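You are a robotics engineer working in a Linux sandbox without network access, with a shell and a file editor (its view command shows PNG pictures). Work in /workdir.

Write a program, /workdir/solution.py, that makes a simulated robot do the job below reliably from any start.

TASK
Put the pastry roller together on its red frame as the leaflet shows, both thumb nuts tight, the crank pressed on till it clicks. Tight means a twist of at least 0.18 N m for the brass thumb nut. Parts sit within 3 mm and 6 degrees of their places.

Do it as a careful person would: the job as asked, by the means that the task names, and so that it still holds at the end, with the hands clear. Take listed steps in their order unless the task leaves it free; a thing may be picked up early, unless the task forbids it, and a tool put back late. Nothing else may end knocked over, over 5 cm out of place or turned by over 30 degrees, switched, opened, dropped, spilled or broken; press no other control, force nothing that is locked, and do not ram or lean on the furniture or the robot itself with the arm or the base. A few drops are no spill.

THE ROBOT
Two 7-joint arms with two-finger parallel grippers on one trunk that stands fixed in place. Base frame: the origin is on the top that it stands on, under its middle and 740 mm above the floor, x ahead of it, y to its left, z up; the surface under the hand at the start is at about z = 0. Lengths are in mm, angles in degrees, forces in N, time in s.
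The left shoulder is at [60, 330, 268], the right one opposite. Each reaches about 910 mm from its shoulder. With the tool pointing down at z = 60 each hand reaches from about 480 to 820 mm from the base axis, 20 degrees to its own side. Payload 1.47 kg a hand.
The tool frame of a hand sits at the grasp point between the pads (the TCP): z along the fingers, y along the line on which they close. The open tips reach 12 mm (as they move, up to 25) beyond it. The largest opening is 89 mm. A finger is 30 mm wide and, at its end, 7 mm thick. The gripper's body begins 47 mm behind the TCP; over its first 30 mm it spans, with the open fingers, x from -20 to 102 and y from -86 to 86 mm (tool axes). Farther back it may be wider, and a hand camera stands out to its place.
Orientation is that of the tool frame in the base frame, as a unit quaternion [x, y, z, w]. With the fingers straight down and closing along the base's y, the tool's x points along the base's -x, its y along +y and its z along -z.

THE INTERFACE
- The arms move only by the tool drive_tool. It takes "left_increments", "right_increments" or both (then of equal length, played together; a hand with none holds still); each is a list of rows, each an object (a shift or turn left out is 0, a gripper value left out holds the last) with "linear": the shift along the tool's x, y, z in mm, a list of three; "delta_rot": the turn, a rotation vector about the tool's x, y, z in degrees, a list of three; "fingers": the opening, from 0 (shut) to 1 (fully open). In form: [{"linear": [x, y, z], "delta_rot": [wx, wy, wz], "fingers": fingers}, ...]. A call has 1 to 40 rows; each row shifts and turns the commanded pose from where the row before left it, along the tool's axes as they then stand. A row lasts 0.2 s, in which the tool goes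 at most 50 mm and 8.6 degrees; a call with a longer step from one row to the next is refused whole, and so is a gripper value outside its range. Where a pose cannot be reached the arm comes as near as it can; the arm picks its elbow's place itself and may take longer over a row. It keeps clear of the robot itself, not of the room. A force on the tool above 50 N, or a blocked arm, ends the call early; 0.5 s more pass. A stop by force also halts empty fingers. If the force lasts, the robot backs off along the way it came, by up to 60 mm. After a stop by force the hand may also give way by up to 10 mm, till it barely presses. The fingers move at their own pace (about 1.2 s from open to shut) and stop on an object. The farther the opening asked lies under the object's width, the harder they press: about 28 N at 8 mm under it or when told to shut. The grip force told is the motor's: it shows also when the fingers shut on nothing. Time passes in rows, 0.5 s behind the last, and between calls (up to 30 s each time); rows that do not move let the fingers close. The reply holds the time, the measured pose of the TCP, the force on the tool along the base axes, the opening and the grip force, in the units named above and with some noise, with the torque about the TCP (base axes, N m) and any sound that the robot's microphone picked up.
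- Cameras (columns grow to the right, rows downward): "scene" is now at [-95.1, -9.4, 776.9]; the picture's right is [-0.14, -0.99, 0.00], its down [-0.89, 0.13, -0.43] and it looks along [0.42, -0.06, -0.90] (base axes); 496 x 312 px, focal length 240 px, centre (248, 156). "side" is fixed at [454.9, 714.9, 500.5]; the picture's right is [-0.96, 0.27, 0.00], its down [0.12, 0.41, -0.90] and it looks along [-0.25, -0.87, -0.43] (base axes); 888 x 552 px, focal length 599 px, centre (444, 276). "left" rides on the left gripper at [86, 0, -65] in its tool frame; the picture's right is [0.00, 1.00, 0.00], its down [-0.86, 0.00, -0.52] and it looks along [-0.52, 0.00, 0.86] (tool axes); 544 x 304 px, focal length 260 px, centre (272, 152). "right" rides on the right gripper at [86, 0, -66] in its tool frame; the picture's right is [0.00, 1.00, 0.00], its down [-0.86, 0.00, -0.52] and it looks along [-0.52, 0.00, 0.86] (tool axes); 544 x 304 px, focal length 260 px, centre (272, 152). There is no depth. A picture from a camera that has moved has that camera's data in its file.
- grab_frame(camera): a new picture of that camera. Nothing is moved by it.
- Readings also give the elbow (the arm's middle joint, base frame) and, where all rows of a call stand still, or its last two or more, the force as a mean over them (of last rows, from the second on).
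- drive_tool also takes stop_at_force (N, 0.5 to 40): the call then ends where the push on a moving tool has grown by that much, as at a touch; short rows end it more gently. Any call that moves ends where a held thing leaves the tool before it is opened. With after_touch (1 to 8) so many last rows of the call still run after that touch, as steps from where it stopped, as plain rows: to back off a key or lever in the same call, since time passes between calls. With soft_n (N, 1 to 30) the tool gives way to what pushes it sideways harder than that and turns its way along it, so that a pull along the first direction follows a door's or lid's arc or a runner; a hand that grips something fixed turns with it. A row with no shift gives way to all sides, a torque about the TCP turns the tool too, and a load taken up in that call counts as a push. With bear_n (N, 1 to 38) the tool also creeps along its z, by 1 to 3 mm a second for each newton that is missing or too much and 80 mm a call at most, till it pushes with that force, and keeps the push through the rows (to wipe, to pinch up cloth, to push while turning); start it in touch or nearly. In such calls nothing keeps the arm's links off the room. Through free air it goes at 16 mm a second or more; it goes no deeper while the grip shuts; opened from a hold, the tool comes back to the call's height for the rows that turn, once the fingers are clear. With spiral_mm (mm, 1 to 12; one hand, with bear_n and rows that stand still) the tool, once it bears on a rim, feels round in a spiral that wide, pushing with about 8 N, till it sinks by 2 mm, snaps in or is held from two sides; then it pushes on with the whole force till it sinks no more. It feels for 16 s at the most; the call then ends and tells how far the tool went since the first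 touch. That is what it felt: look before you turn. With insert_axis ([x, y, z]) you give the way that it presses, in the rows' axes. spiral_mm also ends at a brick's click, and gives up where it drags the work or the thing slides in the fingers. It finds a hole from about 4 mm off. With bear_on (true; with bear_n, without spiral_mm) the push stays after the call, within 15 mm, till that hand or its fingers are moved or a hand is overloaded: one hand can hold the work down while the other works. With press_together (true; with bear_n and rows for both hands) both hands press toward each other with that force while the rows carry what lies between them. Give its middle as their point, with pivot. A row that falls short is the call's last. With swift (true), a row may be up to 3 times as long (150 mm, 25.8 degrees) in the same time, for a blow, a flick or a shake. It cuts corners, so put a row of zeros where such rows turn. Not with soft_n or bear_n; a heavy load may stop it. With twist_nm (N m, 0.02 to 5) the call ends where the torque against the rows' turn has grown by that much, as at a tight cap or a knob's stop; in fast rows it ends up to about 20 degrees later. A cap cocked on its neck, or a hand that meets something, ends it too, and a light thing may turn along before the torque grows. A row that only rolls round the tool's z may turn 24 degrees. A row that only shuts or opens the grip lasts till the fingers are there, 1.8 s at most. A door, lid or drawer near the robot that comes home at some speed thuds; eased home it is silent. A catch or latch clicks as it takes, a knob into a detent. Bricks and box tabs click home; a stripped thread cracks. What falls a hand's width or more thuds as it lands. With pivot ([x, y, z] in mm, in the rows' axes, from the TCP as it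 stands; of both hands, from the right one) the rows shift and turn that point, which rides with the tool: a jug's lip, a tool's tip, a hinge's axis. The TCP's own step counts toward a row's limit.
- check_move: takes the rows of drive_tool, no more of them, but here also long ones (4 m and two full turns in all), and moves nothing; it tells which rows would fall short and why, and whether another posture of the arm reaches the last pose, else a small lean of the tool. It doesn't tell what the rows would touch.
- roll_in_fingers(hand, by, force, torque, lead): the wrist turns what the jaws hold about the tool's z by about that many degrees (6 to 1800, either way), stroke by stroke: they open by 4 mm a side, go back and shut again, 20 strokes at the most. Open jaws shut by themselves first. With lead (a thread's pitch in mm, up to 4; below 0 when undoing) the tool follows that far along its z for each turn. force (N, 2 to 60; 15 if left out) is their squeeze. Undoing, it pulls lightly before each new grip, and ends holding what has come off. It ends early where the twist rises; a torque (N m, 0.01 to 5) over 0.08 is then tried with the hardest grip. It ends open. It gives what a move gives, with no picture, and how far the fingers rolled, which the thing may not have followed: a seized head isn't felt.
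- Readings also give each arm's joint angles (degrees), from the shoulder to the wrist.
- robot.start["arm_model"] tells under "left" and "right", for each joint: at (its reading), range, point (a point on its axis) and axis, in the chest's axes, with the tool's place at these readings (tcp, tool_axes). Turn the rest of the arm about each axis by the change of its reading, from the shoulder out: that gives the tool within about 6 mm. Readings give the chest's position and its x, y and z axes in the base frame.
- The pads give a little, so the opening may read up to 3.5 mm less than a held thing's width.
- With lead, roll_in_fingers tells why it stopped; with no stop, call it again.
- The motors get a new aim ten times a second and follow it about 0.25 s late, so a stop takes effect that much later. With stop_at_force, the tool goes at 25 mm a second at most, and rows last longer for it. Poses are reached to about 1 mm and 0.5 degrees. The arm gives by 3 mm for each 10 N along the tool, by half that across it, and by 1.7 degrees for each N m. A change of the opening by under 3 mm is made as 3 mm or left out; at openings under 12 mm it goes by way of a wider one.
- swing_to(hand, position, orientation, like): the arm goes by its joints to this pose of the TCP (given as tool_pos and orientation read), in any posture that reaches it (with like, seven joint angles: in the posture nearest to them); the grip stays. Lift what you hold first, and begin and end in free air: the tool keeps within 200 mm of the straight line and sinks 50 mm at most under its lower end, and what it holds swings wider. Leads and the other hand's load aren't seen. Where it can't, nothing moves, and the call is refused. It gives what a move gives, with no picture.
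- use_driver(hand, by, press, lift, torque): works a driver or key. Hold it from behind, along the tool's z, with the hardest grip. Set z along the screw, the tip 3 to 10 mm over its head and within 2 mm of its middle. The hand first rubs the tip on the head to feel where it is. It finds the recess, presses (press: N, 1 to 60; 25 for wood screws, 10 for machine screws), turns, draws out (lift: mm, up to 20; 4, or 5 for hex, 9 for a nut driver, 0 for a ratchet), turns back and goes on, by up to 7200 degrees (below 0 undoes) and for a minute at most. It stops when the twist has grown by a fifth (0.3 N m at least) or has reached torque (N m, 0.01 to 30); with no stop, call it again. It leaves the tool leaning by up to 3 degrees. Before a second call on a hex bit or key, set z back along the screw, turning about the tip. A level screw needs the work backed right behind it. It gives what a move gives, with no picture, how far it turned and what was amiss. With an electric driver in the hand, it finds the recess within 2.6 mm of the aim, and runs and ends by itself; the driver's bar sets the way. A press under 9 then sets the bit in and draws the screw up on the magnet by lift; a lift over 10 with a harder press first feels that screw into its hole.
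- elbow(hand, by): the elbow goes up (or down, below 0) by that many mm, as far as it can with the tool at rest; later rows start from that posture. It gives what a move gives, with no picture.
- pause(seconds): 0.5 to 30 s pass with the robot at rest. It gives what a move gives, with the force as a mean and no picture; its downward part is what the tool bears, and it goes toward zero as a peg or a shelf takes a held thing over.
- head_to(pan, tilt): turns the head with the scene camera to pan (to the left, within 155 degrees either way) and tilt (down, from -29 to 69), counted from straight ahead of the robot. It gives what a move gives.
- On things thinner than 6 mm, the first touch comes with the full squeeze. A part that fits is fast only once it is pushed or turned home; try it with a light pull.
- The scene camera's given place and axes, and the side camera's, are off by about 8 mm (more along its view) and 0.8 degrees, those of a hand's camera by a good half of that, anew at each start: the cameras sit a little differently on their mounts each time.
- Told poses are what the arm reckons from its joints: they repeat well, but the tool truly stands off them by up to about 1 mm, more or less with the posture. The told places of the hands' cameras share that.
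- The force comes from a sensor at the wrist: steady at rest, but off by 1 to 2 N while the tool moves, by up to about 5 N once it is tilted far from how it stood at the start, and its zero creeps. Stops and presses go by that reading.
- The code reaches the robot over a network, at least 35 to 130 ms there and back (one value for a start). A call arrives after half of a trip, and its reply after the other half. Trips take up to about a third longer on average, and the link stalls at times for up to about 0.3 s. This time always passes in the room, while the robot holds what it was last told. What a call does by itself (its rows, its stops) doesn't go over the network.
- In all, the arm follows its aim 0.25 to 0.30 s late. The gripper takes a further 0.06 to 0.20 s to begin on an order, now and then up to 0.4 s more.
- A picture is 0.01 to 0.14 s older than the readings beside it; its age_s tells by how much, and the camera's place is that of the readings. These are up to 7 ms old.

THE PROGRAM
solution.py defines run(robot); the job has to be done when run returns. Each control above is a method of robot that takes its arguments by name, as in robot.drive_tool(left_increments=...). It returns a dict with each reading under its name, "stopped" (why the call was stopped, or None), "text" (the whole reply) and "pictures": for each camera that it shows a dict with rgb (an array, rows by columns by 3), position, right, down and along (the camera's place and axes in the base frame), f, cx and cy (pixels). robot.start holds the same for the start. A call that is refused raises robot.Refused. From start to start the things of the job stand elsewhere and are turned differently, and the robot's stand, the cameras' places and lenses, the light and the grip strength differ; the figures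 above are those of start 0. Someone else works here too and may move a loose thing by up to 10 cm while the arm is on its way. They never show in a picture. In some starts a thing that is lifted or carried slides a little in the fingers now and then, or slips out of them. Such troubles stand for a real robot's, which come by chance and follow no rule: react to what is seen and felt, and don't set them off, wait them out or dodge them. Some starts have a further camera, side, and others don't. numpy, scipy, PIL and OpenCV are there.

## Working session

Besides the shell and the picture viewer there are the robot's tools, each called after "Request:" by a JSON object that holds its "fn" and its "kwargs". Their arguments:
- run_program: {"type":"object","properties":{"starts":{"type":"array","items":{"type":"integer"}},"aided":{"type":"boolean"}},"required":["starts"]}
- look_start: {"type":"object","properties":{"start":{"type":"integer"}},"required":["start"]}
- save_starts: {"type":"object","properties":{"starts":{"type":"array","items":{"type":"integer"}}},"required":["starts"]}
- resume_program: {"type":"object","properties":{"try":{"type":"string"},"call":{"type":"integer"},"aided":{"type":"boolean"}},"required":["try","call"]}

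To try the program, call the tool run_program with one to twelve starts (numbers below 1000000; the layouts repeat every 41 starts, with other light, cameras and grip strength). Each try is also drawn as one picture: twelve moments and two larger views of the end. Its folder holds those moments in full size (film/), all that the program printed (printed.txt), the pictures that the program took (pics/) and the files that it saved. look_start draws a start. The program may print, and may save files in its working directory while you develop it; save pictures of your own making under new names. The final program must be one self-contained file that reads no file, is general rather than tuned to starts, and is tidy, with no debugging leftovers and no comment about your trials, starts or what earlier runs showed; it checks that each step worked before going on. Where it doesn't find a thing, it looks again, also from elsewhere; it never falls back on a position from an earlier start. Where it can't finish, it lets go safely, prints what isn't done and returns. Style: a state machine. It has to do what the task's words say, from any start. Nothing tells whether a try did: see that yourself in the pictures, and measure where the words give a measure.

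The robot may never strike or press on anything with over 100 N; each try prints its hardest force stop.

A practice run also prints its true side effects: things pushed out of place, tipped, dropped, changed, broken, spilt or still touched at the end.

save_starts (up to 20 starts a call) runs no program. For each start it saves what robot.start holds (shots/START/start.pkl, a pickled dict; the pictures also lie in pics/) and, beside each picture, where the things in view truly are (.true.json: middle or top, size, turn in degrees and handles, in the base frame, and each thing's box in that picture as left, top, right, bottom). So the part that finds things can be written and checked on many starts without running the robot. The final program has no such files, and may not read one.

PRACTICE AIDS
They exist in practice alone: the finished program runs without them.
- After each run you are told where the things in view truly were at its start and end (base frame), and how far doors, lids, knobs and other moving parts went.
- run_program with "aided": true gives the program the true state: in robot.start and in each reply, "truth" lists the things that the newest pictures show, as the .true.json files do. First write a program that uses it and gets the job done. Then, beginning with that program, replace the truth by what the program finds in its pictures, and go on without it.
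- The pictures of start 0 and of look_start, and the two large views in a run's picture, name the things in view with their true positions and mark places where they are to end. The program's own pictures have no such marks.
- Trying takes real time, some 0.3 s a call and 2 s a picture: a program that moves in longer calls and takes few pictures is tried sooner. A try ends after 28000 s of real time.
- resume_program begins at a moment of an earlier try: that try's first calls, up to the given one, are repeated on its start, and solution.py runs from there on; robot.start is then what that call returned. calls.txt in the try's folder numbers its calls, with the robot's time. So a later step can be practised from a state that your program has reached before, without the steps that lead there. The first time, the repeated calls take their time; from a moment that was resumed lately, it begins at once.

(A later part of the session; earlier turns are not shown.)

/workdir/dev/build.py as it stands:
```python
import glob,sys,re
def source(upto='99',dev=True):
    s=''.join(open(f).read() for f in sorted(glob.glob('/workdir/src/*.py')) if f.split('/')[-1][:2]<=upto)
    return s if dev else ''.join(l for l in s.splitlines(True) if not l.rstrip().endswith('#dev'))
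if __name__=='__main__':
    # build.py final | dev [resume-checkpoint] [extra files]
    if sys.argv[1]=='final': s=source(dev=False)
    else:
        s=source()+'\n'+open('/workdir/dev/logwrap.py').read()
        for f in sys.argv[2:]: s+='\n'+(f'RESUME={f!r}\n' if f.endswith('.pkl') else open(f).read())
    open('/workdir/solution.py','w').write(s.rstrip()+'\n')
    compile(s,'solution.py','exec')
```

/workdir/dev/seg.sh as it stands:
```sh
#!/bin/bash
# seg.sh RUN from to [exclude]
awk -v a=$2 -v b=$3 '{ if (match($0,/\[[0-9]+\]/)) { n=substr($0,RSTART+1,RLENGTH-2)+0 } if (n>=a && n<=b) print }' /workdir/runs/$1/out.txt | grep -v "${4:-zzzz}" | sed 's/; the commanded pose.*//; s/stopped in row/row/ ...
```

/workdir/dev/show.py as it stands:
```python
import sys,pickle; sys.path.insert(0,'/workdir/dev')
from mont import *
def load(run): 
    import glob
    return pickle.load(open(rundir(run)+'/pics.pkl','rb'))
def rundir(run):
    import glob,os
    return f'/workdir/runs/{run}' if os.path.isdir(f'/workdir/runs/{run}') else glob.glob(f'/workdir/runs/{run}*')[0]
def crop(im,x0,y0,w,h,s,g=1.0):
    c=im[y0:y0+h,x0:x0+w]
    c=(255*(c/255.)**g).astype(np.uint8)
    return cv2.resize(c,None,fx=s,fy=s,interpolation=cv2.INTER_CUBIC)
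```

```bash
cd /workdir; cat src/60_room.py src/50_arm.py
```

```text
# ---------------------------------------------------------------- the room

CELL, REVIEWED = 5.0, 190.0
CELLS = np.stack(np.meshgrid(np.arange(-100, 760, CELL), np.arange(-950, 600, CELL), 0.0, indexing="ij"), -1)[:, :, 0]
STANDS = Shape([upright(60, y, zs, radius) for y in (-330, 330) for zs, radius in (((0, 12), 64), ((0, 330), 50))]
               + [upright(0, 0, (0, 110), 50), Rod((0, 0, 100), (-50, 0, 450), 30)])
STANDS_CLOUD = STANDS.cloud(10.0)
OVERHANGS = Shape([Box((-40, 160), (y - 100, y + 100), (30, 400)) for y in (-330, 330)])


def distances_to(mask):
    return CELL * cv2.distanceTransform((~mask).view(np.uint8), cv2.DIST_L2, 5)


def cell_of(points):
    indices = np.round((np.asarray(points)[..., :2] - CELLS[0, 0, :2]) / CELL).astype(int)
    return tuple(np.clip(indices, 0, np.array(CELLS.shape[:2]) - 1).T)


def footprint(points):
    mask = np.zeros(CELLS.shape[:2], bool)
    mask[cell_of(points)] = True
    return mask


class Thing:
    """A loose part and where it lies."""

    def __init__(self, kind, place):
        self.kind = kind
        self.lies_at(place)

    @property
    def spot(self):
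        return carry(self.place, self.kind.shape.middle)

    @property
    def slack(self):
        return ON_TOP if self.kind.lowest(self.place) < 1 else ASKEW / 4

    def lies_at(self, place):
        self.place = self.kind.grounded(place) if self.kind.lowest(place) < 2.5 else place


class Stray(Thing):
    """Something of a colour that covers some cells of the top and isn't recognised."""

    def __init__(self, cells, colour):
        (x, y), (length, width), yaw = cv2.minAreaRect(cells[:, :2].astype(np.float32))
        shape = Shape([Box((-length / 2, length / 2), (-width / 2, width / 2), (0, 20))])
        super().__init__(Kind("stray", shape, colour), flat(x, y, 0, yaw))
        self.colour = colour


class Room:
    """What is known of the place: the bare wood, the leaflets behind it, the frame and the parts."""

    def __init__(self):
        self.bare = np.zeros(CELLS.shape[:2], bool)
        self.frame, self.measured, self.built, self.loose = None, False, [], []
        self.backdrop = self.strange = np.zeros((0, 3))

    def note_wood(self, view):
        """Marks the wood that a view shows; brown drawings on a leaflet don't join the top's front."""
        _, labels = cv2.connectedComponents(grown(view.colours["wood"] & ~view.fingers(4), -1).view(np.uint8))
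        pixels = view.project(CELLS)
        inside = view.within(pixels) & (carry(inverse(view.eye), CELLS)[..., 2] > 30)
        pieces = np.zeros(self.bare.shape, int)
        pieces[inside] = labels[tuple(np.round(pixels[inside]).astype(int).T[::-1])]
        self.bare |= np.isin(pieces, pieces[CELLS[..., 0] < 400]) & (pieces > 0)

    def search_table(self, kind, views, fallen):
        """Sightings of a kind of part on or at the wood round the frame."""
        near = distances_to(self.bare) < 45

        def on_wood(spots):
            return ((spots[:, 0] > -30) & (np.abs(spots[:, 1] - self.frame[1, 3]) < 520) & near[cell_of(spots)]
                    & (norm(spots - (-30, 0, 0)) > 90))

        return search(kind, views, fallen, 0.0, on_wood, self.shapes())

    def search_frame(self, kind, views):
        """Sightings of a kind of part that has fallen on the frame's deck or on the work."""
        top = max([DECK_Z + 20] + [carry(place, built.shape.hull)[:, 2].max() for built, place in self.built])
        levels = [(DECK_Z, ON_TOP)] + [(level, ASKEW) for level in np.arange(DECK_Z + 5, top + 10, 13)]
        return [found for level, slack in levels
                for found in search(kind, views, True, level, self.is_over_frame, self.shapes(), slack)]

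    def review(self, views, centre):
        """Fits the loose parts round a spot anew; forgets the strays and what isn't there any more."""
        for thing in [thing for thing in self.loose if norm(thing.spot - centre) < REVIEWED]:
            sighting = Sighting(thing.kind, thing.place, views, thing.slack, self.shapes(), reaches=(6, 4, 2.5, 1.5))
            log("review", thing.kind.name, thing.spot, sighting.fit.moved, np.array([sighting.merit, sighting.fit.seen]))  #dev
            if isinstance(thing, Stray) or sighting.merit < 0.3 and sighting.fit.seen > 0.5:
                self.loose.remove(thing)
            elif sighting.merit > 0.5:
                thing.lies_at(sighting.place)

    def note_strays(self, views, centre):
        """Notes what else stands round a spot where there was bare wood."""
        covered = grown(self.bare, -1) & (norm(CELLS - centre * (1, 1, 0)) < REVIEWED - 20)
        votes = {colour: np.zeros(covered.shape) for colour in ("red", "blue", "dark", "pale", "gold")}
        known = [(STANDS, np.eye(4)), *self.shapes(), *((thing.kind.shape, thing.place) for thing in self.loose)]
        for view in views:
            pixels = view.project(CELLS + 4 * Z)
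            covered &= view.within(pixels)
            at = tuple(np.round(pixels * covered[..., None]).astype(int).T[::-1].transpose(0, 2, 1))
            open_to_view = ~grown(np.any([view.paint(*shape) for shape in known], 0) | view.fingers(1), 4)[at]
            covered &= ~view.colours["wood"][at]
            votes = {colour: count + (view.colours[colour][at] & open_to_view) for colour, count in votes.items()}
        covered &= sum(votes.values()) > 0
        solid = cv2.morphologyEx(covered.view(np.uint8), cv2.MORPH_OPEN, np.ones((3, 3), np.uint8))
        count, labels = cv2.connectedComponents(solid)
        for blob in (labels == label for label in range(1, count)):
            if np.mean(sum(votes.values())[blob] > 1) > 0.2:
                self.loose.append(Stray(CELLS[blob], max(votes, key=lambda colour: votes[colour][blob].sum())))
                log("stray", self.loose[-1].colour, self.loose[-1].spot, blob.sum())  #dev

    def is_over_frame(self, spots, margin=15):
        return FRAME_BODY.distance(carry(inverse(self.frame), spots * (1, 1, 0) + 40 * Z)) < margin

    def is_in_the_work(self, thing):
        """Whether a thing would reach into the frame or into what is on it."""
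        points = carry(thing.place, thing.kind.cloud)
        return any(np.mean(shape.distance(carry(inverse(at), points)) < -1.5) > 0.03 for shape, at in self.shapes())

    def is_unlikely(self, thing):
        """Whether a thing would lie toppled where something else has stood all along."""
        return thing.place[2, 2] < 0.95 and self.bare[cell_of(carry(thing.place, thing.kind.cloud))].mean() < 0.9

    def lying(self, kind):
        return [thing for thing in self.loose if thing.kind is kind]

    def round_about(self, things):
        """Some loose things and those that lie close to them."""
        points = np.vstack([carry(thing.place, thing.kind.cloud) for thing in things])
        return [other for other in self.loose if Obstacles.gap(other.kind.shape, other.place, points) < 25]

    def outline(self):
        """Takes all that rises behind the wood for leaflets, and all else that is unknown for low things."""
        self.bare |= grown(footprint(self.cloud()), 2)
        xs, ys, (frame_x, frame_y) = CELLS[:, 0, 0], CELLS[0, :, 1], self.frame[:2, 3]
        hidden = ~grown(grown(self.bare, -1), 1) | (CELLS[..., 0] > xs[-24])
        deep = cv2.morphologyEx(hidden.view(np.uint8), cv2.MORPH_OPEN, np.ones((21, 1), np.uint8)) > 0
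        fronts = xs[np.argmax(deep & (CELLS[..., 0] > frame_x + 125), 0)] - CELL
        wall = np.median(fronts[np.abs(ys - frame_y) < 150]) + 185
        self.backdrop = np.array([(min(front + 0.72 * z, wall), y, z)
                                  for front, y in zip(fronts[::2], ys[::2]) for z in range(0, 480, 12)])
        edges = CELLS[~grown(self.bare, 1) & grown(self.bare, 5) & (CELLS[..., 0] < fronts)]
        self.strange = np.vstack([edges + 15 * Z, edges + 35 * Z])

    def standing(self):
        """The frame and what is on it, as kinds and places."""
        return [(FRAME, self.frame)] + self.built

    def shapes(self):
        return [(kind.shape, place) for kind, place in self.standing()]

    def cloud(self, without=None):
        things = self.standing() + [(thing.kind, thing.place) for thing in self.loose if thing is not without]
        return np.vstack([carry(place, kind.cloud) for kind, place in things])

    def obstacles(self, without=None):
        return Obstacles(self.cloud(without), self.backdrop, self.strange)

    def free_spots(self, radius):
        """Spots on the wood that have so much room round them, with the room that each has."""
        room = distances_to(~self.bare | footprint(self.cloud()))[::4, ::4]
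        spots = CELLS[::4, ::4]
        offset = spots - self.frame[:3, 3]
        good = (room > radius) & (spots[..., 0] > 130) & (offset[..., 0] < 130) & (np.abs(offset[..., 1]) < 360)
        return spots[good], room[good]


class Obstacles:
    """Points on all that a hand must keep clear of."""

    def __init__(self, things, backdrop, strange):
        self.points = np.vstack([things, backdrop, STANDS_CLOUD])
        self.margins = np.repeat([0.0, 7.0, 7.0], [len(things), len(backdrop), len(STANDS_CLOUD)])
        self.tall, self.strange = np.vstack([things[things[:, 2] > 90], backdrop[::3]]), strange

    @staticmethod
    def gap(shape, place, points, margins=0.0):
        """The least distance from a shape to points, as far as 30 mm."""
        local = carry(inverse(place), points)
        near = largest(np.maximum(shape.corners[0] - local, local - shape.corners[-1])) < 37
        return np.min(shape.distance(local[near]) - np.broadcast_to(margins, len(points))[near], initial=30.0)

    def clearance(self, shape, place):
        return self.gap(shape, place, self.points, self.margins)

    def load_clearance(self, kind, place):
        """A carried part also has to stay out of the room round the arms' stands."""
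        return min(self.clearance(kind.shape, place), OVERHANGS.distance(carry(place, kind.shape.hull)).min() + 10)

    def cost(self, arm, tool, opening):
        """How awkward it is for an arm to be at a pose; infinite where it can't be."""
        joints, strain = arm.kinematics.best(tool)
        if joints is None:
            return math.inf
        hand = hand_shape(round(opening))
        elbow, wrist, _ = arm.kinematics.links(joints)
        gap = min(self.clearance(hand, tool), Rod(wrist, elbow, 70).distance(self.tall).min())
        if gap < 1.5 or carry(tool, hand.hull)[:, 2].min() < 0.5:
            return math.inf
        spots = np.array([tool[:2, 3], wrist[:2]])
        crowding = max(230 - norm(spots - arm.kinematics.shoulder[:2] * (1, -1)).min(), 0) / 6
        crowding += max(crowding - 4, 0) ** 2 + max(140 - norm(spots).min(), 0) / 12
        return (strain + crowding + 6 * max(1 - gap / 12, 0) ** 2
                + 3 * np.clip(1 - self.gap(hand, tool, self.strange) / 8, 0, 2))

# ---------------------------------------------------------------- the arms

FINGERS_DOWN = spin(Y * 180)
FULL_OPENING = 88.8
UPPER_ARM, FOREARM, WRIST = np.array([[52.5, 0, 293], [-77.5, 0, 342.5], [-76, 0, 246.8]])


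def turns(axis, angles):
    """Rotation matrices about one axis, for one angle or many."""
    angles = np.radians(angles)[..., None, None]
    cross = np.cross(np.eye(3), axis)
    return np.eye(3) + np.sin(angles) * cross + (1 - np.cos(angles)) * (cross @ cross)


class Kinematics:
    """The postures of one arm, with its elbow up."""

    def __init__(self, model, chest):
        self.shoulder = np.array(model["point"][0]) + chest
        self.signs = np.where(np.arange(7) % 2, 1.0, np.sign(model["axis"][0][2]))
        self.limits = np.array(model["range"])

    def links(self, joints):
        """Where the elbow and the wrist are, and the tool's pose."""
        matrices = [turns(axis, angle) for axis, angle in zip((Z, Y, Z, Y, Z, Y, Z), joints * self.signs)]
        upper = matrices[0] @ matrices[1] @ matrices[2]
        lower = upper @ matrices[3]
        hand = lower @ matrices[4] @ matrices[5]
        elbow = self.shoulder + upper @ UPPER_ARM
        wrist = elbow + lower @ FOREARM
        return elbow, wrist, pose(wrist + hand @ WRIST, hand @ matrices[6] @ turns(Z, 180.0))

    def tool(self, joints):
        return self.links(joints)[2]

    def postures(self, tool):
        """Joint angles that reach a pose, for a fan of angles of the last joint."""
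        last = np.arange(-172.0, 173.0, 2.0)
        wrist = tool[:3, :3] @ turns(Z, -last - 180)
        reach = tool[:3, 3] - wrist @ WRIST - self.shoulder
        cosine = (norm(reach) ** 2 - UPPER_ARM @ UPPER_ARM - FOREARM @ FOREARM) / (2 * norm(UPPER_ARM) * norm(FOREARM))
        bend = np.degrees(np.arccos(np.clip(cosine, -1, 1)) + math.atan2(UPPER_ARM[0], UPPER_ARM[2])
                          - math.atan2(FOREARM[0], FOREARM[2]))
        local, reach, hinge = unit(UPPER_ARM @ turns(Y, bend) + FOREARM), unit(reach), wrist[:, :, 1]
        first = unit(reach - hinge * np.sum(reach * hinge, 1)[:, None])
        share = local[:, 2:] / np.sum(reach * first, 1)[:, None]
        valid = (np.abs(cosine) < 1) & (np.abs(share[:, 0]) < 1)
        found = []
        for side in (-1, 1):
            forward = first * share + side * np.cross(hinge, first) * np.sqrt(np.maximum(1 - share ** 2, 0))
            across = unit(reach - forward * local[:, 2:]) * np.sign(local[:, :1])
            lower = np.stack([across, np.cross(forward, across), forward], 2)
            upper, rest = lower @ turns(Y, -bend), lower.transpose(0, 2, 1) @ wrist
            lean = np.where(upper[:, 2, 0] > 0, -1.0, 1.0)
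            angles = np.degrees([np.arctan2(lean * upper[:, 1, 2], lean * upper[:, 0, 2]),
                                 lean * np.arccos(np.clip(upper[:, 2, 2], -1, 1)),
                                 np.arctan2(lean * upper[:, 2, 1], -lean * upper[:, 2, 0]), np.radians(bend),
                                 np.arctan2(-rest[:, 0, 1], rest[:, 1, 1]),
                                 np.arctan2(-rest[:, 2, 0], rest[:, 2, 2]), np.radians(last)])
            found.append((angles.T * self.signs)[valid])
        return np.concatenate(found)

    def best(self, tool):
        """The most natural posture for a pose and its strain; (None, inf) where there is none."""
        joints = self.postures(tool)
        room = np.minimum(joints - self.limits[:, 0], self.limits[:, 1] - joints)
        swivel = np.abs(joints[:, 2] * np.sin(np.radians(joints[:, 1])))
        fit = (room.min(1) > 3) & (swivel < 20) & (np.abs(joints[:, 4]) < 110) & (joints[:, 5] > 8)
        fit &= (joints[:, 3] > 36) & (np.abs(joints[:, 0]) < 160)
        if not fit.any():
            return None, math.inf
        strain = np.sum(np.maximum(1 - room / (30, 30, 30, 25, 30, 30, 50), 0) ** 2, 1) * 4
        strain += (swivel / 12) ** 2 + (joints[:, 2] / 120) ** 2 + (joints[:, 4] / 90) ** 2
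        strain += np.maximum(1 - (joints[:, 3] - 23) / 40, 0) ** 2 * 6 + np.maximum(1 - joints[:, 5] / 30, 0) ** 2 * 3
        pick = np.argmin(np.where(fit, strain, math.inf))
        return joints[pick], strain[pick]


class Trouble(Exception):
    """A step did not go as planned."""


class Arm:
    """One arm with its gripper and camera."""

    def __init__(self, robot, hand):
        self.robot, self.hand = robot, hand
        self.kinematics = Kinematics(robot.start["arm_model"][hand], np.array(robot.start["chest position"]))
        self.camera = Camera()
        self.take(robot.start)
        self.aim = self.tool

    def take(self, reply):
        """Notes the readings of a reply."""
        def reading(name):
            return np.array(reply[f"{self.hand}_{name}"], float)

        self.tool = pose(reading("tool_pos"), Rotation.from_quat(reading("orientation")).as_matrix())
        self.force, self.torque = reading("contact_force"), reading("ft_torque")  #dev
        self.joints = reading("joint angles")
        self.opening, self.squeeze = float(reading("grip_width")), float(reading("grip_force"))
        self.stopped, self.text = reply["stopped"], reply["text"]
        self.short = f"{self.hand} hand out of reach" in self.text
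        self.heard_click = any("snap" in line or "click" in line for line in self.text.splitlines() if "heard" in line)

    def holds(self, width):
        return self.opening > width - min(4, width / 2)

    def call(self, control, **arguments):
        """Runs a control that decides by itself where the tool ends."""
        self.take(getattr(self.robot, control)(hand=self.hand, **arguments))
        self.aim = self.tool

    def rows(self, way, stride, swing=8.4):
        """The rows that lead from the commanded pose through the poses of a way."""
        rows, at = [], self.aim
        for goal in way:
            step, turn = goal[:3, 3] - at[:3, 3], turn_of(inverse(at) @ goal)
            count = max(1, math.ceil(norm(step) / stride), math.ceil(norm(turn) / swing))
            for k in range(count):
                axes = (at @ spin(turn * k / count))[:3, :3]
                rows.append({"linear": (step @ axes / count).tolist(), "delta_rot": (turn / count).tolist()})
            at = goal
        return rows

    def drive(self, *way, stride=45.0, opening=None, rest=0, **options):
        """Moves through the poses of a way; True if it got to the end."""
        rows = self.rows(way, stride) + [{} for _ in range(rest)]
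        if opening is not None:
            rows[0]["fingers"] = min(opening / FULL_OPENING, 1.0)
        for first in range(0, len(rows), 40):
            self.take(self.robot.drive_tool(**{f"{self.hand}_increments": rows[first:first + 40]}, **options))
            if self.stopped or self.short:
                self.aim = self.tool
                return False
        self.aim = way[-1] if way else self.aim
        return True

    def go(self, *way, **options):
        """Moves through free air."""
        if not self.drive(*way, **options):
            raise Trouble(f"the {self.hand} arm: {self.stopped or 'a pose is out of reach'}")
        if norm(self.tool[:3, 3] - self.aim[:3, 3]) > 2.5:
            self.aim = self.tool

    def reaches(self, *way):
        """Asks the robot whether it can follow a way."""
        rows = self.rows(way if len(way) < 30 else [way[0], *way[1:-4:2], *way[-4:]], 400.0, 90.0)
        return "fall short" not in self.robot.check_move(**{f"{self.hand}_increments": rows[:40]})["text"]

    def grip(self, opening):
        self.drive(opening=opening, rest=1)

    def step_to(self, goal, **options):
        """Moves to a pose nearby, allowing for a part of what the tool stands off its aim."""
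        return self.drive(shift(*0.3 * (self.aim - self.tool)[:3, 3]) @ goal, rest=2, **options)

    def arc(self, start, goal):
        """A way between two poses that turns the joints evenly; the start lies near the tool."""
        joints, _ = self.kinematics.best(goal)
        if joints is None:
            raise Trouble(f"the {self.hand} arm has no posture for a pose")
        first, last = self.kinematics.tool(self.joints), self.kinematics.tool(joints)
        count = 1 + int(max(norm(goal[:3, 3] - start[:3, 3]) / 42, norm(turn_of(inverse(first) @ goal)) / 8,
                            abs(joints[6] - self.joints[6]) / 8))
        way = []
        for share in np.arange(1, count) / count:
            between = self.kinematics.tool(self.joints + share * (joints - self.joints))
            between[:3, 3] += (1 - share) * (start - first)[:3, 3] + share * (goal - last)[:3, 3]
            between[0, 3] = min(between[0, 3], max(start[0, 3], goal[0, 3], 380))
            between[2, 3] = (1 - share) * start[2, 3] + share * goal[2, 3]
            way.append(between)
        return way + [goal]

    def swing(self, goal):
        """Climbs, then goes by the joints to a high pose and into its most natural posture; True if it did."""
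        joints, _ = self.kinematics.best(goal)
        if not (self.drive(raised(self.aim, 300)) or self.drive(shift(x=100) @ raised(self.aim, 300))):
            return False
        try:
            self.call("swing_to", position=goal[:3, 3].tolist(), like=joints.tolist(),
                      orientation=Rotation.from_matrix(goal[:3, :3]).as_quat().tolist())
        except self.robot.Refused:
            return False
        return not self.stopped

    def raise_elbow(self):
        if abs(self.joints[2] * math.sin(math.radians(self.joints[1]))) > 14:
            self.call("elbow", by=200)

    def look(self):
        picture = self.robot.grab_frame(camera=self.hand)["pictures"][self.hand]
        return View(picture, self.camera, self.tool, self.opening)
```

```bash
cd /workdir; dev/seg.sh 038_start77 330 400 "sighting\|review" 170; ls runs/038_start77 runs/038_start77/cp | tail -60
```

```text
[331] t=512 == withdraw_from_part (white roller)
[333] t=515 == inspect (white roller)
 [334] on frame 0.13 [ 0.33 0.66 0.13 0.57 -0. 0.04] [0.87 0.89 0.79 0.92 0.97]
[334] t=515 == choose (bridge)
 [334] try bridge True left 0.23 [500.36 173.86 12. ] [ 0. 0. -1.] 39.2 
 [335] travel right [ 300. -700. 330.] 207
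 [338] travel left [500.36 173.86 141.92] 330
[340] t=528 == approach (bridge)
 [341] confirm bridge [500.04 174.11 12.29] [-0.34 0.27 0.2 -0. -0. -0.11] [0.8 0.8 0.79 0.81 1. 0.91 0.99]
 [343] confirm bridge [500.25 173.49 12.21] [ 0. 0. 0.2 -0. -0. 0.01] [0. 0.01 0.42 0.4 0.98 0. 0.99]
[344] t=531 == choose (bridge)
[344] t=531 == find (bridge)
 [345] travel left [500.02 189.83 216. ] 180
 [349] travel left [500.02 158.43 216. ] 216
[353] t=545 == choose (bridge)
 [353] try bridge False left 13.01 [571.17 185.17 12. ] [ 0.23 -0.12 -0.97] 39.2 
 [354] travel left [543.57 199.92 136.8 ] 225
[357] t=562 == approach (bridge)
 [358] confirm bridge [571.35 186.02 12.79] [ 0.27 0.79 0.53 -0. -0. 0.08] [0.79 0.79 0.79 0.8 1. 0.76 1. ]
 [360] confirm bridge [571.06 186.01 12.87] [-0.28 0.08 0.79 -0. -0. 0.02] [0.74 0.74 0.76 0.75 1. 0.71 0.95]
 [362] at grasp [ 0.2 0.23 -0.29] [-0.1 0.5 -0.5]
[362] t=568 == grasp (bridge)
 [365] gripped 22.0 [-0.9 0.8 -0.3] [ 0.37 -0.16 0.21 -0. -0. 0.06] [0.71 0.5 0.54]
 [365] aside [0. 0. 0.]
 [368] load 22.0 [0.78 0.78] [-0.05 -0.11 -0.08] [-0.05 -0.11 -0.08]
[368] t=573 == set_down (bridge)
 [368] travel left [423.86 187.68 100.39] None
 [368] travel left [423.94 192.18 100.39] None
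 [368] travel left [417.68 186.14 100.39] None
 [368] travel left [383.94 152.18 100.39] None
 [368] travel left [382.32 153.86 100.39] None
 [368] travel left [364.5 209.92 100.39] None
 [368] travel left [362.18 206.06 100.39] None
 [368] travel left [359.92 205.5 100.39] None
 [368] travel left [323.86 167.68 100.39] None
 [368] travel left [322.18 166.06 100.39] None
 [368] travel left [317.68 166.14 100.39] None
 [368] travel left [283.86 207.68 100.39] None
bridge: there is no free spot for it
[368] t=573 == recover (bridge)
 [370] load 22.0 [0.76 0.76] [-0.04 -0.11 -0.07] [-0.04 -0.11 -0.07]
[370] t=606 == set_down (bridge)
 [370] travel left [423.86 187.68 100.39] None
 [370] travel left [423.94 192.18 100.39] None
 [370] travel left [417.68 186.14 100.39] None
 [370] travel left [383.94 152.18 100.39] None
 [370] travel left [382.32 153.86 100.39] None
 [370] travel left [364.5 209.92 100.39] None
 [370] travel left [362.18 206.06 100.39] None
 [370] travel left [359.92 205.5 100.39] None
 [370] travel left [323.86 167.68 100.39] None
 [370] travel left [322.18 166.06 100.39] None
 [370] travel left [317.68 166.14 100.39] None
 [370] travel left [283.86 207.68 100.39] None
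bridge: there is no free spot for it
[370] t=606 == recover (bridge)
 [372] load 22.0 [0.7 0.7] [ 0.01 -0.05 -0.17] [ 0.01 -0.05 -0.17]
[372] t=638 == set_down (bridge)
 [372] travel left [423.86 187.68 100.39] None
 [372] travel left [423.94 192.18 100.39] None
 [372] travel left [417.68 186.14 100.39] None
 [372] travel left [383.94 152.18 100.39] None
 [372] travel left [382.32 153.86 100.39] None
 [372] travel left [364.5 209.92 100.39] None
 [372] travel left [362.18 206.06 100.39] None
 [372] travel left [359.92 205.5 100.39] None
 [372] travel left [323.86 167.68 100.39] None
 [372] travel left [322.18 166.06 100.39] None
 [372] travel left [317.68 166.14 100.39] None
 [372] travel left [283.86 207.68 100.39] None
bridge: there is no free spot for it
[372] t=638 == recover (bridge)
 [374] load 22.0 [0.71 0.71] [ 0.02 -0.1 -0.17] [ 0.02 -0.1 -0.17]
[374] t=670 == set_down (bridge)
 [374] travel left [423.86 187.68 100.39] None
 [374] travel left [423.94 192.18 100.39] None
 [374] travel left [417.68 186.14 100.39] None
 [374] travel left [383.94 152.18 100.39] None
 [374] travel left [382.32 153.86 100.39] None
 [374] travel left [364.5 209.92 100.39] None
 [374] travel left [362.18 206.06 100.39] None
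 [374] travel left [359.92 205.5 100.39] None
 [374] travel left [323.86 167.68 100.39] None
 [374] travel left [322.18 166.06 100.39] None
 [374] travel left [317.68 166.14 100.39] None
 [374] travel left [283.86 207.68 100.39] None
bridge: there is no free spot for it
[374] t=670 == recover (bridge)
 [376] load 22.0 [0.7 0.7] [ 0.04 -0.07 -0.17] [ 0.04 -0.07 -0.17]
[376] t=703 == set_down (bridge)
 [376] travel left [423.86 187.68 100.39] None
 [376] travel left [423.94 192.18 100.39] None
 [376] travel left [417.68 186.14 100.39] None
 [376] travel left [383.94 152.18 100.39] None
 [376] travel left [382.32 153.86 100.39] None
 [376] travel left [364.5 209.92 100.39] None
 [376] travel left [362.18 206.06 100.39] None
 [376] travel left [359.92 205.5 100.39] None
 [376] travel left [323.86 167.68 100.39] None
 [376] travel left [322.18 166.06 100.39] None
 [376] travel left [317.68 166.14 100.39] None
 [376] travel left [283.86 207.68 100.39] None
bridge: there is no free spot for it
[376] t=703 == recover (bridge)
 [378] load 22.0 [0.64 0.64] [-0.09 -0.72 -0.6 ] [-0.09 -0.72 -0.6 ]
[378] t=731 == set_down (bridge)
 [378] travel left [423.86 187.68 100.39] None
 [378] travel left [423.94 192.18 100.39] None
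 [378] travel left [417.68 186.14 100.39] None
 [378] travel left [383.94 152.18 100.39] None
 [378] travel left [382.32 153.86 100.39] None
 [378] travel left [364.5 209.92 100.39] None
 [378] travel left [362.18 206.06 100.39] None
 [378] travel left [359.92 205.5 100.39] None
 [378] travel left [323.86 167.68 100.39] None
 [378] travel left [322.18 166.06 100.39] None
 [378] travel left [317.68 166.14 100.39] None
 [378] travel left [283.86 207.68 100.39] None
bridge: there is no free spot for it
[378] t=731 == recover (bridge)
 [379] load 22.0 [0.65 0.65] [-0.09 -0.74 -0.6 ] [-0.09 -0.74 -0.6 ]
[379] t=731 == set_down (bridge)
 [379] travel left [423.86 187.68 100.39] None
 [379] travel left [423.94 192.18 100.39] None
 [379] travel left [417.68 186.14 100.39] None
 [379] travel left [383.94 152.18 100.39] None
 [379] travel left [382.32 153.86 100.39] None
 [379] travel left [364.5 209.92 100.39] None
 [379] travel left [362.18 206.06 100.39] None
 [379] travel left [359.92 205.5 100.39] None
 [379] travel left [323.86 167.68 100.39] None
 [379] travel left [322.18 166.06 100.39] None
 [379] travel left [317.68 166.14 100.39] None
 [379] travel left [283.86 207.68 100.39] None
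bridge: there is no free spot for it
[379] t=731 == recover (bridge)
 [380] load 22.0 [0.65 0.65] [-0.09 -0.72 -0.6 ] [-0.09 -0.72 -0.6 ]
[380] t=731 == set_down (bridge)
 [380] travel left [423.86 187.68 100.39] None
 [380] travel left [423.94 192.18 100.39] None
 [380] travel left [417.68 186.14 100.39] None
 [380] travel left [383.94 152.18 100.39] None
 [380] travel left [382.32 153.86 100.39] None
 [380] travel left [364.5 209.92 100.39] None
 [380] travel left [362.18 206.06 100.39] None
 [380] travel left [359.92 205.5 100.39] None
 [380] travel left [323.86 167.68 100.39] None
 [380] travel left [322.18 166.06 100.39] None
 [380] travel left [317.68 166.14 100.39] None
 [380] travel left [283.86 207.68 100.39] None
bridge: there is no free spot for it
[380] t=731 == recover (bridge)
 [381] load 22.0 [0.65 0.65] [-0.09 -0.75 -0.6 ] [-0.09 -0.75 -0.6 ]
[381] t=731 == set_down (bridge)
 [381] travel left [423.86 187.68 100.39] None
 [381] travel left [423.94 192.18 100.39] None
 [381] travel left [417.68 186.14 100.39] None
 [381] travel left [383.94 152.18 100.39] None
 [381] travel left [382.32 153.86 100.39] None
 [381] travel left [364.5 209.92 100.39] None
 [381] travel left [362.18 206.06 100.39] None
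 [381] travel left [359.92 205.5 100.39] None
 [381] travel left [323.86 167.68 100.39] None
 [381] travel left [322.18 166.06 100.39] None
 [381] travel left [317.68 166.14 100.39] None
 [381] travel left [283.86 207.68 100.39] None
bridge: there is no free spot for it
[381] t=731 == recover (bridge)
 [382] load 22.0 [0.65 0.65] [-0.09 -0.73 -0.6 ] [-0.09 -0.73 -0.6 ]
[382] t=731 == set_down (bridge)
 [382] travel left [423.86 187.68 100.39] None
 [382] travel left [423.94 192.18 100.39] None
 [382] travel left [417.68 186.14 100.39] None
 [382] travel left [383.94 152.18 100.39] None
 [382] travel left [382.32 153.86 100.39] None
 [382] travel left [364.5 209.92 100.39] None
 [382] travel left [362.18 206.06 100.39] None
 [382] travel left [359.92 205.5 100.39] None
 [382] travel left [323.86 167.68 100.39] None
 [382] travel left [322.18 166.06 100.39] None
 [382] travel left [317.68 166.14 100.39] None
 [382] travel left [283.86 207.68 100.39] None
bridge: there is no free spot for it
[382] t=731 == recover (bridge)
 [383] load 22.0 [0.66 0.66] [-0.1 -0.74 -0.62] [-0.1 -0.74 -0.62]
[383] t=731 == set_down (bridge)
 [383] travel left [423.86 187.68 100.39] None
 [383] travel left [423.94 192.18 100.39] None
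 [383] travel left [417.68 186.14 100.39] None
 [383] travel left [383.94 152.18 100.39] None
 [383] travel left [382.32 153.86 100.39] None
 [383] travel left [364.5 209.92 100.39] None
 [383] travel left [362.18 206.06 100.39] None
 [383] travel left [359.92 205.5 100.39] None
 [383] travel left [323.86 167.68 100.39] None
 [383] travel left [322.18 166.06 100.39] None
 [383] travel left [317.68 166.14 100.39] None
 [383] travel left [283.86 207.68 100.39] None
bridge: there is no free spot for it
[383] t=731 == recover (bridge)
 [384] load 22.0 [0.66 0.66] [-0.1 -0.74 -0.62] [-0.1 -0.74 -0.62]
[384] t=731 == set_down (bridge)
 [384] travel left [423.86 187.68 100.39] None
 [384] travel left [423.94 192.18 100.39] None
 [384] travel left [417.68 186.14 100.39] None
 [384] travel left [383.94 152.18 100.39] None
 [384] travel left [382.32 153.86 100.39] None
 [384] travel left [364.5 209.92 100.39] None
 [384] travel left [362.18 206.06 100.39] None
 [384] travel left [359.92 205.5 100.39] None
 [384] travel left [323.86 167.68 100.39] None
 [384] travel left [322.18 166.06 100.39] None
 [384] travel left [317.68 166.14 100.39] None
 [384] travel left [283.86 207.68 100.39] None
bridge: there is no free spot for it
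[384] t=731 == give_up (bridge)
 [384] travel left [423.86 187.68 100.39] None
 [384] travel left [423.94 192.18 100.39] None
 [384] travel left [417.68 186.14 100.39] None
 [384] travel left [383.94 152.18 100.39] None
 [384] travel left [382.32 153.86 100.39] None
 [384] travel left [364.5 209.92 100.39] None
 [384] travel left [362.18 206.06 100.39] None
 [384] travel left [359.92 205.5 100.39] None
 [384] travel left [323.86 167.68 100.39] None
 [384] travel left [322.18 166.06 100.39] None
 [384] travel left [317.68 166.14 100.39] None
 [384] travel left [283.86 207.68 100.39] None
bridge: there is no free spot for it
[384] t=731 == give_up (bridge)
 [384] travel left [423.86 187.68 100.39] None
 [384] travel left [423.94 192.18 100.39] None
 [384] travel left [417.68 186.14 100.39] None
 [384] travel left [383.94 152.18 100.39] None
 [384] travel left [382.32 153.86 100.39] None
 [384] travel left [364.5 209.92 100.39] None
 [384] travel left [362.18 206.06 100.39] None
 [384] travel left [359.92 205.5 100.39] None
 [384] travel left [323.86 167.68 100.39] None
 [384] travel left [322.18 166.06 100.39] None
 [384] travel left [317.68 166.14 100.39] None
 [384] travel left [283.86 207.68 100.39] None
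bridge: there is no free spot for it
[384] t=731 == withdraw (bridge)
Not done: bridge
Not done: left thumb nut
Not done: right thumb nut
Not done: chute
Not done: crank
clock 876.4 real 1967 cpu 457
0207_withdraw_from_part.pkl
0209_inspect.pkl
0210_choose.pkl
0213_approach.pkl
0218_grasp.pkl
0224_offer.pkl
0231_lower.pkl
0236_withdraw_from_part.pkl
0238_inspect.pkl
0239_choose.pkl
0244_approach.pkl
0249_grasp.pkl
0255_set_down.pkl
0264_choose.pkl
0271_approach.pkl
0276_grasp.pkl
0282_offer.pkl
0290_lower.pkl
0295_withdraw_from_part.pkl
0297_inspect.pkl
0298_choose.pkl
0302_approach.pkl
0307_grasp.pkl
0313_offer.pkl
0321_lower.pkl
0323_centre.pkl
0331_withdraw_from_part.pkl
0333_inspect.pkl
0334_choose.pkl
0340_approach.pkl
0344_choose.pkl
0344_find.pkl
0353_choose.pkl
0357_approach.pkl
0362_grasp.pkl
0368_recover.pkl
0368_set_down.pkl
0370_recover.pkl
0370_set_down.pkl
0372_recover.pkl
0372_set_down.pkl
0374_recover.pkl
0374_set_down.pkl
0376_recover.pkl
0376_set_down.pkl
0378_recover.pkl
0378_set_down.pkl
0379_recover.pkl
0379_set_down.pkl
0380_recover.pkl
0380_set_down.pkl
0381_recover.pkl
0381_set_down.pkl
0382_recover.pkl
0382_set_down.pkl
0383_recover.pkl
0383_set_down.pkl
0384_give_up.pkl
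0384_set_down.pkl
0384_withdraw.pkl
```

```bash
cd /workdir; dev/seg.sh 038_start109 385 560 "sighting\|review" 170 | head -150; cat dev/logwrap.py; cat dev/lab.py
```

```text
[386] t=578 == inspect (white roller)
 [387] on frame -0.24 [-0.62 0.2 -0.24 0.24 0. -0.3 ] [0.9 0.92 0.82 0.93 0.97]
[387] t=578 == choose (bridge)
 [387] try bridge False right 24.58 [593.9 32.88 12. ] [ 0.49 -0.24 -0.84] 0 [47.63 27.5 0. ]
 [388] travel right [443.79 13.58 118.88] 225
[390] t=595 == shove (bridge)
[394] t=605 == choose (bridge)
[394] t=605 == find (bridge)
 [394] travel right [617.72 30.93 216. ] None
 [395] travel right [602.02 46.63 216. ] 130
 [397] travel right [617.72 62.33 216. ] None
 [398] travel right [588.68 12.97 226.72] 216
[402] t=617 == choose (bridge)
bridge: no hand can get at it
[402] t=617 == recover (bridge)
[403] t=627 == choose (bridge)
[403] t=627 == find (bridge)
 [404] travel right [584.45 41.77 225.25] 285
 [408] travel right [585.1 0.6 219.27] 225
 [412] TEXT right hand out of reach, approached as far as the arm can: row 1
 [413] stray pale [577.5 22.5 10. ] 15
 [413] stray pale [700. 95. 10.] 15
[413] t=640 == choose (bridge)
bridge: no hand can get at it
[413] t=640 == recover (bridge)
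[414] t=651 == choose (bridge)
[414] t=651 == find (bridge)
 [415] travel right [534.32 209.91 225.72] 277
 [419] travel right [513.46 230.64 226.38] 226
 [422] stray pale [595. 100. 10.] 9
 [422] stray pale [635. 117.5 10. ] 18
 [422] try bridge False right 4.36 [577.5 22.5 10. ] [ 0.19 -0.28 -0.94] 0 [22.5 38.97 0. ]
 [423] travel right [538.56 34.86 128.71] 226
[424] t=693 == shove (bridge)
 [425] TEXT row 21 (right hand): touch
[426] t=699 == choose (bridge)
[426] t=699 == find (bridge)
 [427] travel right [588.75 26.29 216. ] 180
 [431] travel right [588.75 57.69 216. ] None
 [432] travel right [573.05 41.99 216. ] 280
 [436] stray pale [575. 32.5 10. ] 22
 [436] stray pale [600. 40. 10.] 9
 [436] stray pale [650. 62.5 10. ] 16
 [436] stray pale [707.5 85. 10. ] 23
 [436] try bridge False right 5.43 [575. 32.5 10. ] [ 0.2 -0.28 -0.94] 0 [-22.5 38.97 0. ]
 [437] travel right [569.5 34.08 137.71] 216
[438] t=757 == shove (bridge)
 [439] TEXT row 21 (right hand): touch
[440] t=764 == choose (bridge)
[440] t=764 == find (bridge)
 [441] travel right [563.75 36.29 216. ] 340
 [446] travel right [563.75 67.69 216. ] 216
 [450] stray pale [577.5 20. 10. ] 18
 [450] stray pale [705.81 100.14 10. ] 33
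 [450] try bridge False right 4.35 [577.5 20. 10. ] [ 0.19 -0.28 -0.94] 0 [11.65 43.47 0. ]
 [451] travel right [545.44 29.65 137.71] 216
[453] t=800 == shove (bridge)
 [454] TEXT row 22 (right hand): touch
[455] t=807 == choose (bridge)
[455] t=807 == find (bridge)
 [456] travel right [583.32 26.03 216. ] 130
 [459] travel right [583.32 57.43 216. ] 340
 [463] stray pale [577.5 25. 10. ] 12
 [463] stray pale [700. 115. 10.] 9
 [463] stray pale [705. 90. 10.] 9
 [463] try bridge False right 3.36 [577.5 25. 10. ] [ 0.19 -0.28 -0.94] 0 [11.65 43.47 0. ]
 [464] travel right [545.2 34.49 128.71] 216
[465] t=836 == shove (bridge)
 [466] TEXT row 22 (right hand): touch
[467] t=843 == choose (bridge)
[467] t=843 == find (bridge)
 [468] travel right [583.32 31.03 216. ] 180
 [472] TEXT right hand out of reach, approached as far as the arm can: row 1
 [474] travel right [583.32 62.43 216. ] 280
 [478] TEXT right hand out of reach, approached as far as the arm can: row 1
 [479] stray pale [580. 20. 10.] 15
 [479] stray pale [705. 97.5 10. ] 24
 [479] try bridge False right 4.36 [580. 20. 10.] [ 0.19 -0.28 -0.94] 0 [-45. 0. 0.]
 [480] travel right [583.27 56.75 128.71] 216
 [483] TEXT right hand out of reach, approached as far as the arm can: row 1
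[483] t=886 == shove (bridge)
 [484] TEXT row 19 (right hand): touch
[485] t=892 == choose (bridge)
[485] t=892 == find (bridge)
 [486] travel right [557.5 4.3 216. ] 180
 [491] travel right [573.2 20. 216. ] 216
[494] t=912 == choose (bridge)
bridge: no hand can get at it
[494] t=912 == recover (bridge)
[495] t=921 == choose (bridge)
[495] t=921 == find (bridge)
 [496] travel right [590.88 2.07 219.28] 280
 [500] travel right [590.23 43.24 225.24] 225
 [504] stray pale [582.5 27.5 10. ] 15
 [504] stray pale [707.5 95. 10. ] 18
 [505] travel right [429.93 135.78 216. ] 225
 [508] travel right [445.63 120.08 216. ] 216
 [512] travel right [430.02 -4.22 216. ] 216
 [516] travel right [445.72 -19.92 216. ] 216
[519] t=960 == choose (bridge)
 [519] try bridge False right 39.54 [642.97 50.13 12. ] [ 0. -0. -1.] 33.5 
 [520] travel right [567.68 46.19 133. ] 216
[522] t=974 == approach (bridge)
 [523] confirm bridge [643.63 47.96 12.01] [ 0.66 -2.19 0.02 0. 0. -0.07] [0.52 0.52 0.46 0.78 1. 0.73 0.86]
 [525] confirm bridge [642.76 49.55 11.91] [-0.05 0.01 -0.08 -0. 0. -0.06] [0.35 0.41 0.39 0.73 0.96 0.54 0.65]
 [526] TEXT row 8 (right hand): touch
bridge: the fingers met something on the way down
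[526] t=978 == recover (bridge)
[527] t=981 == choose (bridge)
[527] t=981 == find (bridge)
 [528] travel right [593.92 -5.02 219.33] 225
 [533] travel right [593.27 36.16 225.19] 225
[537] t=1002 == choose (bridge)
 [537] try bridge False left 40.04 [642.33 50.77 12. ] [-0. -0. -1.] 33.5 
 [537] travel right [ 300. -700. 330.] None
 [540] travel left [567.06 46.58 133. ] 331
[542] t=1013 == approach (bridge)
 [543] confirm bridge [643.75 47.92 12.37] [ 1.48 -2.92 0.25 0. -0. -0.14] [0.51 0.51 0.45 0.75 1. 0.76 0.83]
 [545] confirm bridge [643.74 47.88 12.22] [-0.01 -0.04 0.21 0. -0. 0.02] [0.24 0.29 0.38 0.52 0.94 0.59 0.63]
[546] t=1016 == choose (bridge)
[546] t=1016 == find (bridge)
 [547] travel left [589.92 53.11 224.6 ] 180
 [549] TEXT left hand out of reach, approached as far as the arm can: row 1
 [552] TEXT left hand out of reach, approached as far as the arm can: row 1
 [554] travel left [590.47 94.44 219.92] 224
 [558] stray pale [580. 22.5 10. ] 24
 [558] stray pale [681.46 85.34 10. ] 103
 [559] travel left [445.72 -19.92 216. ] 220
import sys as _sys, pickle as _pickle, time as _time, traceback as _tb, os as _os
_shots=[]; _calls=[]; _t0=_time.time(); RESUME=None; SPY=None; _base=0
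class _Spy:
    def __init__(s,robot): s._r=robot; s.start=robot.start; s.Refused=robot.Refused; s.n=0; s.last=dict(robot.start)
    def __getattr__(s,name):
        f=getattr(s._r,name)
        def g(**kw):
            t=_time.time(); rep=f(**kw); s.n+=1
            rd={k:v for k,v in rep.items() if k!='pictures'}
            if 'left_tool_pos' in rep: s.last=rd
            _calls.append((s.n,name,kw,rd,_time.time()-t))
            if name=='grab_frame': _shots.append((s.n,kw['camera'],rep['pictures'][kw['camera']],{**{k:v for k,v in s.last.items() if k!='pictures'},'truth':rep.get('truth')}))
            if name=='check_move':
                if 'every row' not in rep['text']: print(f'  [{s.n}] check:',rep['text'][:200].replace('\n',' '))
            elif name!='grab_frame':
                for l in rep['text'].split('\n'):
                    if not l.startswith(('clock','left_','right_','chest','head','left joints allow','right joints allow','stops so far','truth','hardest press')): print(f'  [{s.n}] TEXT',l[:260])
            return rep
        return g
def log(*a):
    print(f'  [{SPY.n}]',*[round(float(x),2) if isinstance(x,(float,np.floating)) else x for x in a])
def _fixed():
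    g=globals(); return {k:v for k,v in g.items() if isinstance(v,(Kind,Shape)) or (isinstance(v,type) and v.__module__==Job.__module__)}
def checkpoint(job,state):
    print(f'[{SPY.n}] t={SPY.last["clock"]:.0f} == {state.__name__} ({job.step.label})')
    ids={id(v):k for k,v in _fixed().items()}; ids[id(SPY)]='SPY'; ids[id(SPY.Refused)]='REFUSED'; ids[id(job.steps)]='STEPS'
    for k in _fixed().values():
        if isinstance(k,Kind): ids.setdefault(id(k.shape),('shape',[n for n,v in _fixed().items() if v is k][0]))
    class P(_pickle.Pickler):
        def persistent_id(s,o): return ids.get(id(o))
    _os.makedirs('cp',exist_ok=True)
    if not job.views or state.__name__!='calibrate': P(open(f'cp/{SPY.n:04d}_{state.__name__}.pkl','wb')).dump(job)
def restore(path,spy=None):
    class U(_pickle.Unpickler):
        def find_class(s,m,n): return Exception if n=='Refused' else super().find_class(m,n)
        def persistent_load(s,k): return (spy.Refused if spy else Exception) if k=='REFUSED' else spy if k=='SPY' else leaflet_steps() if k=='STEPS' else globals()[k[1]].shape if isinstance(k,tuple) else globals()[k]
    return U(open(path,'rb')).load()
def main(robot):
    if RESUME:
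        old=restore(RESUME,robot); n,name=_os.path.basename(RESUME)[:-4].split('_',1); robot.n=int(n)
        job=old
        for k,v in FRESH().items(): job.__dict__.setdefault(k,v)
        EXPERIMENT(job,name)
    else:
        job=Job(robot); job.run(job.survey)
def FRESH(): return {}
def EXPERIMENT(job,name): job.run(getattr(job,name))
def run(robot):
    global SPY
    out=_sys.stdout; _sys.stdout=open('out.txt','w',buffering=1); SPY=_Spy(robot)
    np.set_printoptions(precision=2,suppress=True,linewidth=200)
    try: main(SPY)
    except Exception: _tb.print_exc(file=_sys.stdout)
    finally:
        print('clock',SPY.last['clock'],'real',round(_time.time()-_t0),'cpu',round(_time.process_time()))
        _sys.stdout.close(); _sys.stdout=out
        _pickle.dump(_shots,open('pics.pkl','wb')); _pickle.dump(_calls,open('log.pkl','wb'))
        print(''.join(open('out.txt').readlines()[-3:])[-300:])
def yaw_of(matrix): return heading_of(matrix[:3,0])
import sys,time; sys.path.insert(0,'/workdir/dev')
from show import *
import build
exec(compile(build.source('89')+open('/workdir/dev/logwrap.py').read(),'SRC','exec'))
np.set_printoptions(precision=2,suppress=True,linewidth=170)
def views_of(run,cams=None):
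    cams=cams or {'left':Camera(),'right':Camera()}; out=[]
    for n,h,p,rd in load(run):
        tool=pose(rd[h+'_tool_pos'],Rotation.from_quat(rd[h+'_orientation']).as_matrix())
        v=View(p,cams[h],tool,rd[h+'_grip_width']); v.n=n; v.hand=h; out.append(v)
    return out,cams
def classmap(v):
    im=np.zeros(v.size+(3,),np.uint8)+np.uint8((255,0,255))
    for k,c in dict(wood=(150,110,70),red=(255,0,0),blue=(0,0,255),dark=(0,0,0),pale=(230,230,230),gold=(255,255,0)).items(): im[v.colours[k]]=c
    f=v.fingers(1)&~v.fingers(-1); im[f]=(0,255,0)
    return im
def overlay(fit,size=420,pad=14):
    ims=[]
    for e in fit.edges:
        if len(e.pixels)<5: continue
        lo=np.maximum(e.pixels.min(0)-pad,0).astype(int); hi=(e.pixels.max(0)+pad).astype(int); sc=size/max(hi-lo)
        im=cv2.resize(e.view.rgb[lo[1]:hi[1],lo[0]:hi[0]],None,fx=sc,fy=sc,interpolation=cv2.INTER_CUBIC)
        for p,o,d,c in zip(e.pixels,e.outline,e.offsets,e.contrast):
            good=abs(d)<0.9 and c>0.3
            cv2.circle(im,tuple(np.round(((p-lo+.5)*sc-.5)*16).astype(int)),18,((0,255,0) if o else (0,255,255)) if good else (255,0,255),-1,cv2.LINE_AA,4)
        ims.append(im)
    return ims
```

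```bash
cd /workdir; ls runs/038_start109 runs/038_start77; cat dev/v.py; cat dev/build.py; cat dev/t_room.py
```

```text
runs/038_start109:
calls.txt
cp
film
film.png
log.pkl
out.txt
pics
pics.pkl
printed.txt
solution.py

runs/038_start77:
calls.txt
cp
film
film.png
log.pkl
out.txt
pics
pics.pkl
printed.txt
solution.py
import sys; sys.path.insert(0,'/workdir/dev')
from show import *
run=sys.argv[1]; P=load(run)
sel=range(len(P)) if len(sys.argv)<3 or sys.argv[2]=='all' else [k for k in range(len(P)) if P[k][0] in eval(sys.argv[2])]
cols=int(sys.argv[3]) if len(sys.argv)>3 else 3
sc=float(sys.argv[4]) if len(sys.argv)>4 else 1.0
save('/workdir/pics/a.png',mont([P[k][2]['rgb'] for k in sel],cols,[f'{P[k][0]} {P[k][1]}' for k in sel],sc))
import glob,sys,re
def source(upto='99',dev=True):
    s=''.join(open(f).read() for f in sorted(glob.glob('/workdir/src/*.py')) if f.split('/')[-1][:2]<=upto)
    return s if dev else ''.join(l for l in s.splitlines(True) if not l.rstrip().endswith('#dev'))
if __name__=='__main__':
    # build.py final | dev [resume-checkpoint] [extra files]
    if sys.argv[1]=='final': s=source(dev=False)
    else:
        s=source()+'\n'+open('/workdir/dev/logwrap.py').read()
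        for f in sys.argv[2:]: s+='\n'+(f'RESUME={f!r}\n' if f.endswith('.pkl') else open(f).read())
    open('/workdir/solution.py','w').write(s.rstrip()+'\n')
    compile(s,'solution.py','exec')
exec(open('/workdir/dev/lab.py').read())
import glob
def mapof(room,T=()):
    im=np.zeros(room.bare.shape+(3,),np.uint8)+60; im[room.bare]=(170,130,80)
    im[cell_of(room.strange)]=(255,255,0); im[cell_of(room.cloud())]=(255,0,0)
    b=room.backdrop; im[cell_of(b[b[:,2]<130])]=(0,0,255)
    im=cv2.resize(im,None,fx=2,fy=2,interpolation=cv2.INTER_NEAREST)
    for t in T:
        if 'leaflet' in t['name'] or 'sheet' in t['name']:
            c=np.array(t.get('centre',t.get('top'))); print(t['name'],c,t['size'],t['yaw'])
            i,j=cell_of(c); cv2.circle(im,(2*int(j),2*int(i)),4,(0,255,0),-1)
    return im[::-1,::-1].copy()
if __name__=='__main__':
    ims=[];lab=[]
    for d in sorted(glob.glob(f'/workdir/runs/{sys.argv[1]}_*')):
        f=sorted(glob.glob(d+'/cp/*choose.pkl'))
        if not f: continue
        job=restore(f[0]); T={t['name']:t for s in load(d.split('/')[-1])[:14] for t in s[3].get('truth') or []}
        print(d,job.room.frame[:2,3]); job.room.outline(); ims.append(mapof(job.room,T.values())); lab.append(d[-7:])
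    save('/workdir/pics/a.png',mont(ims,3,lab,1.0))
```

```bash
cd /workdir; python3 dev/v.py 038_start109 "[1,2,3,4,5,6,7,8,9,10,11,12,13,14,15,16]" 3 1.0; cp pics/a.png pics/b.png; python3 dev/v.py 038_start109 "[397,402,401,407,413,523,525,543]" 3 1.0
```

```text
(no output)
```

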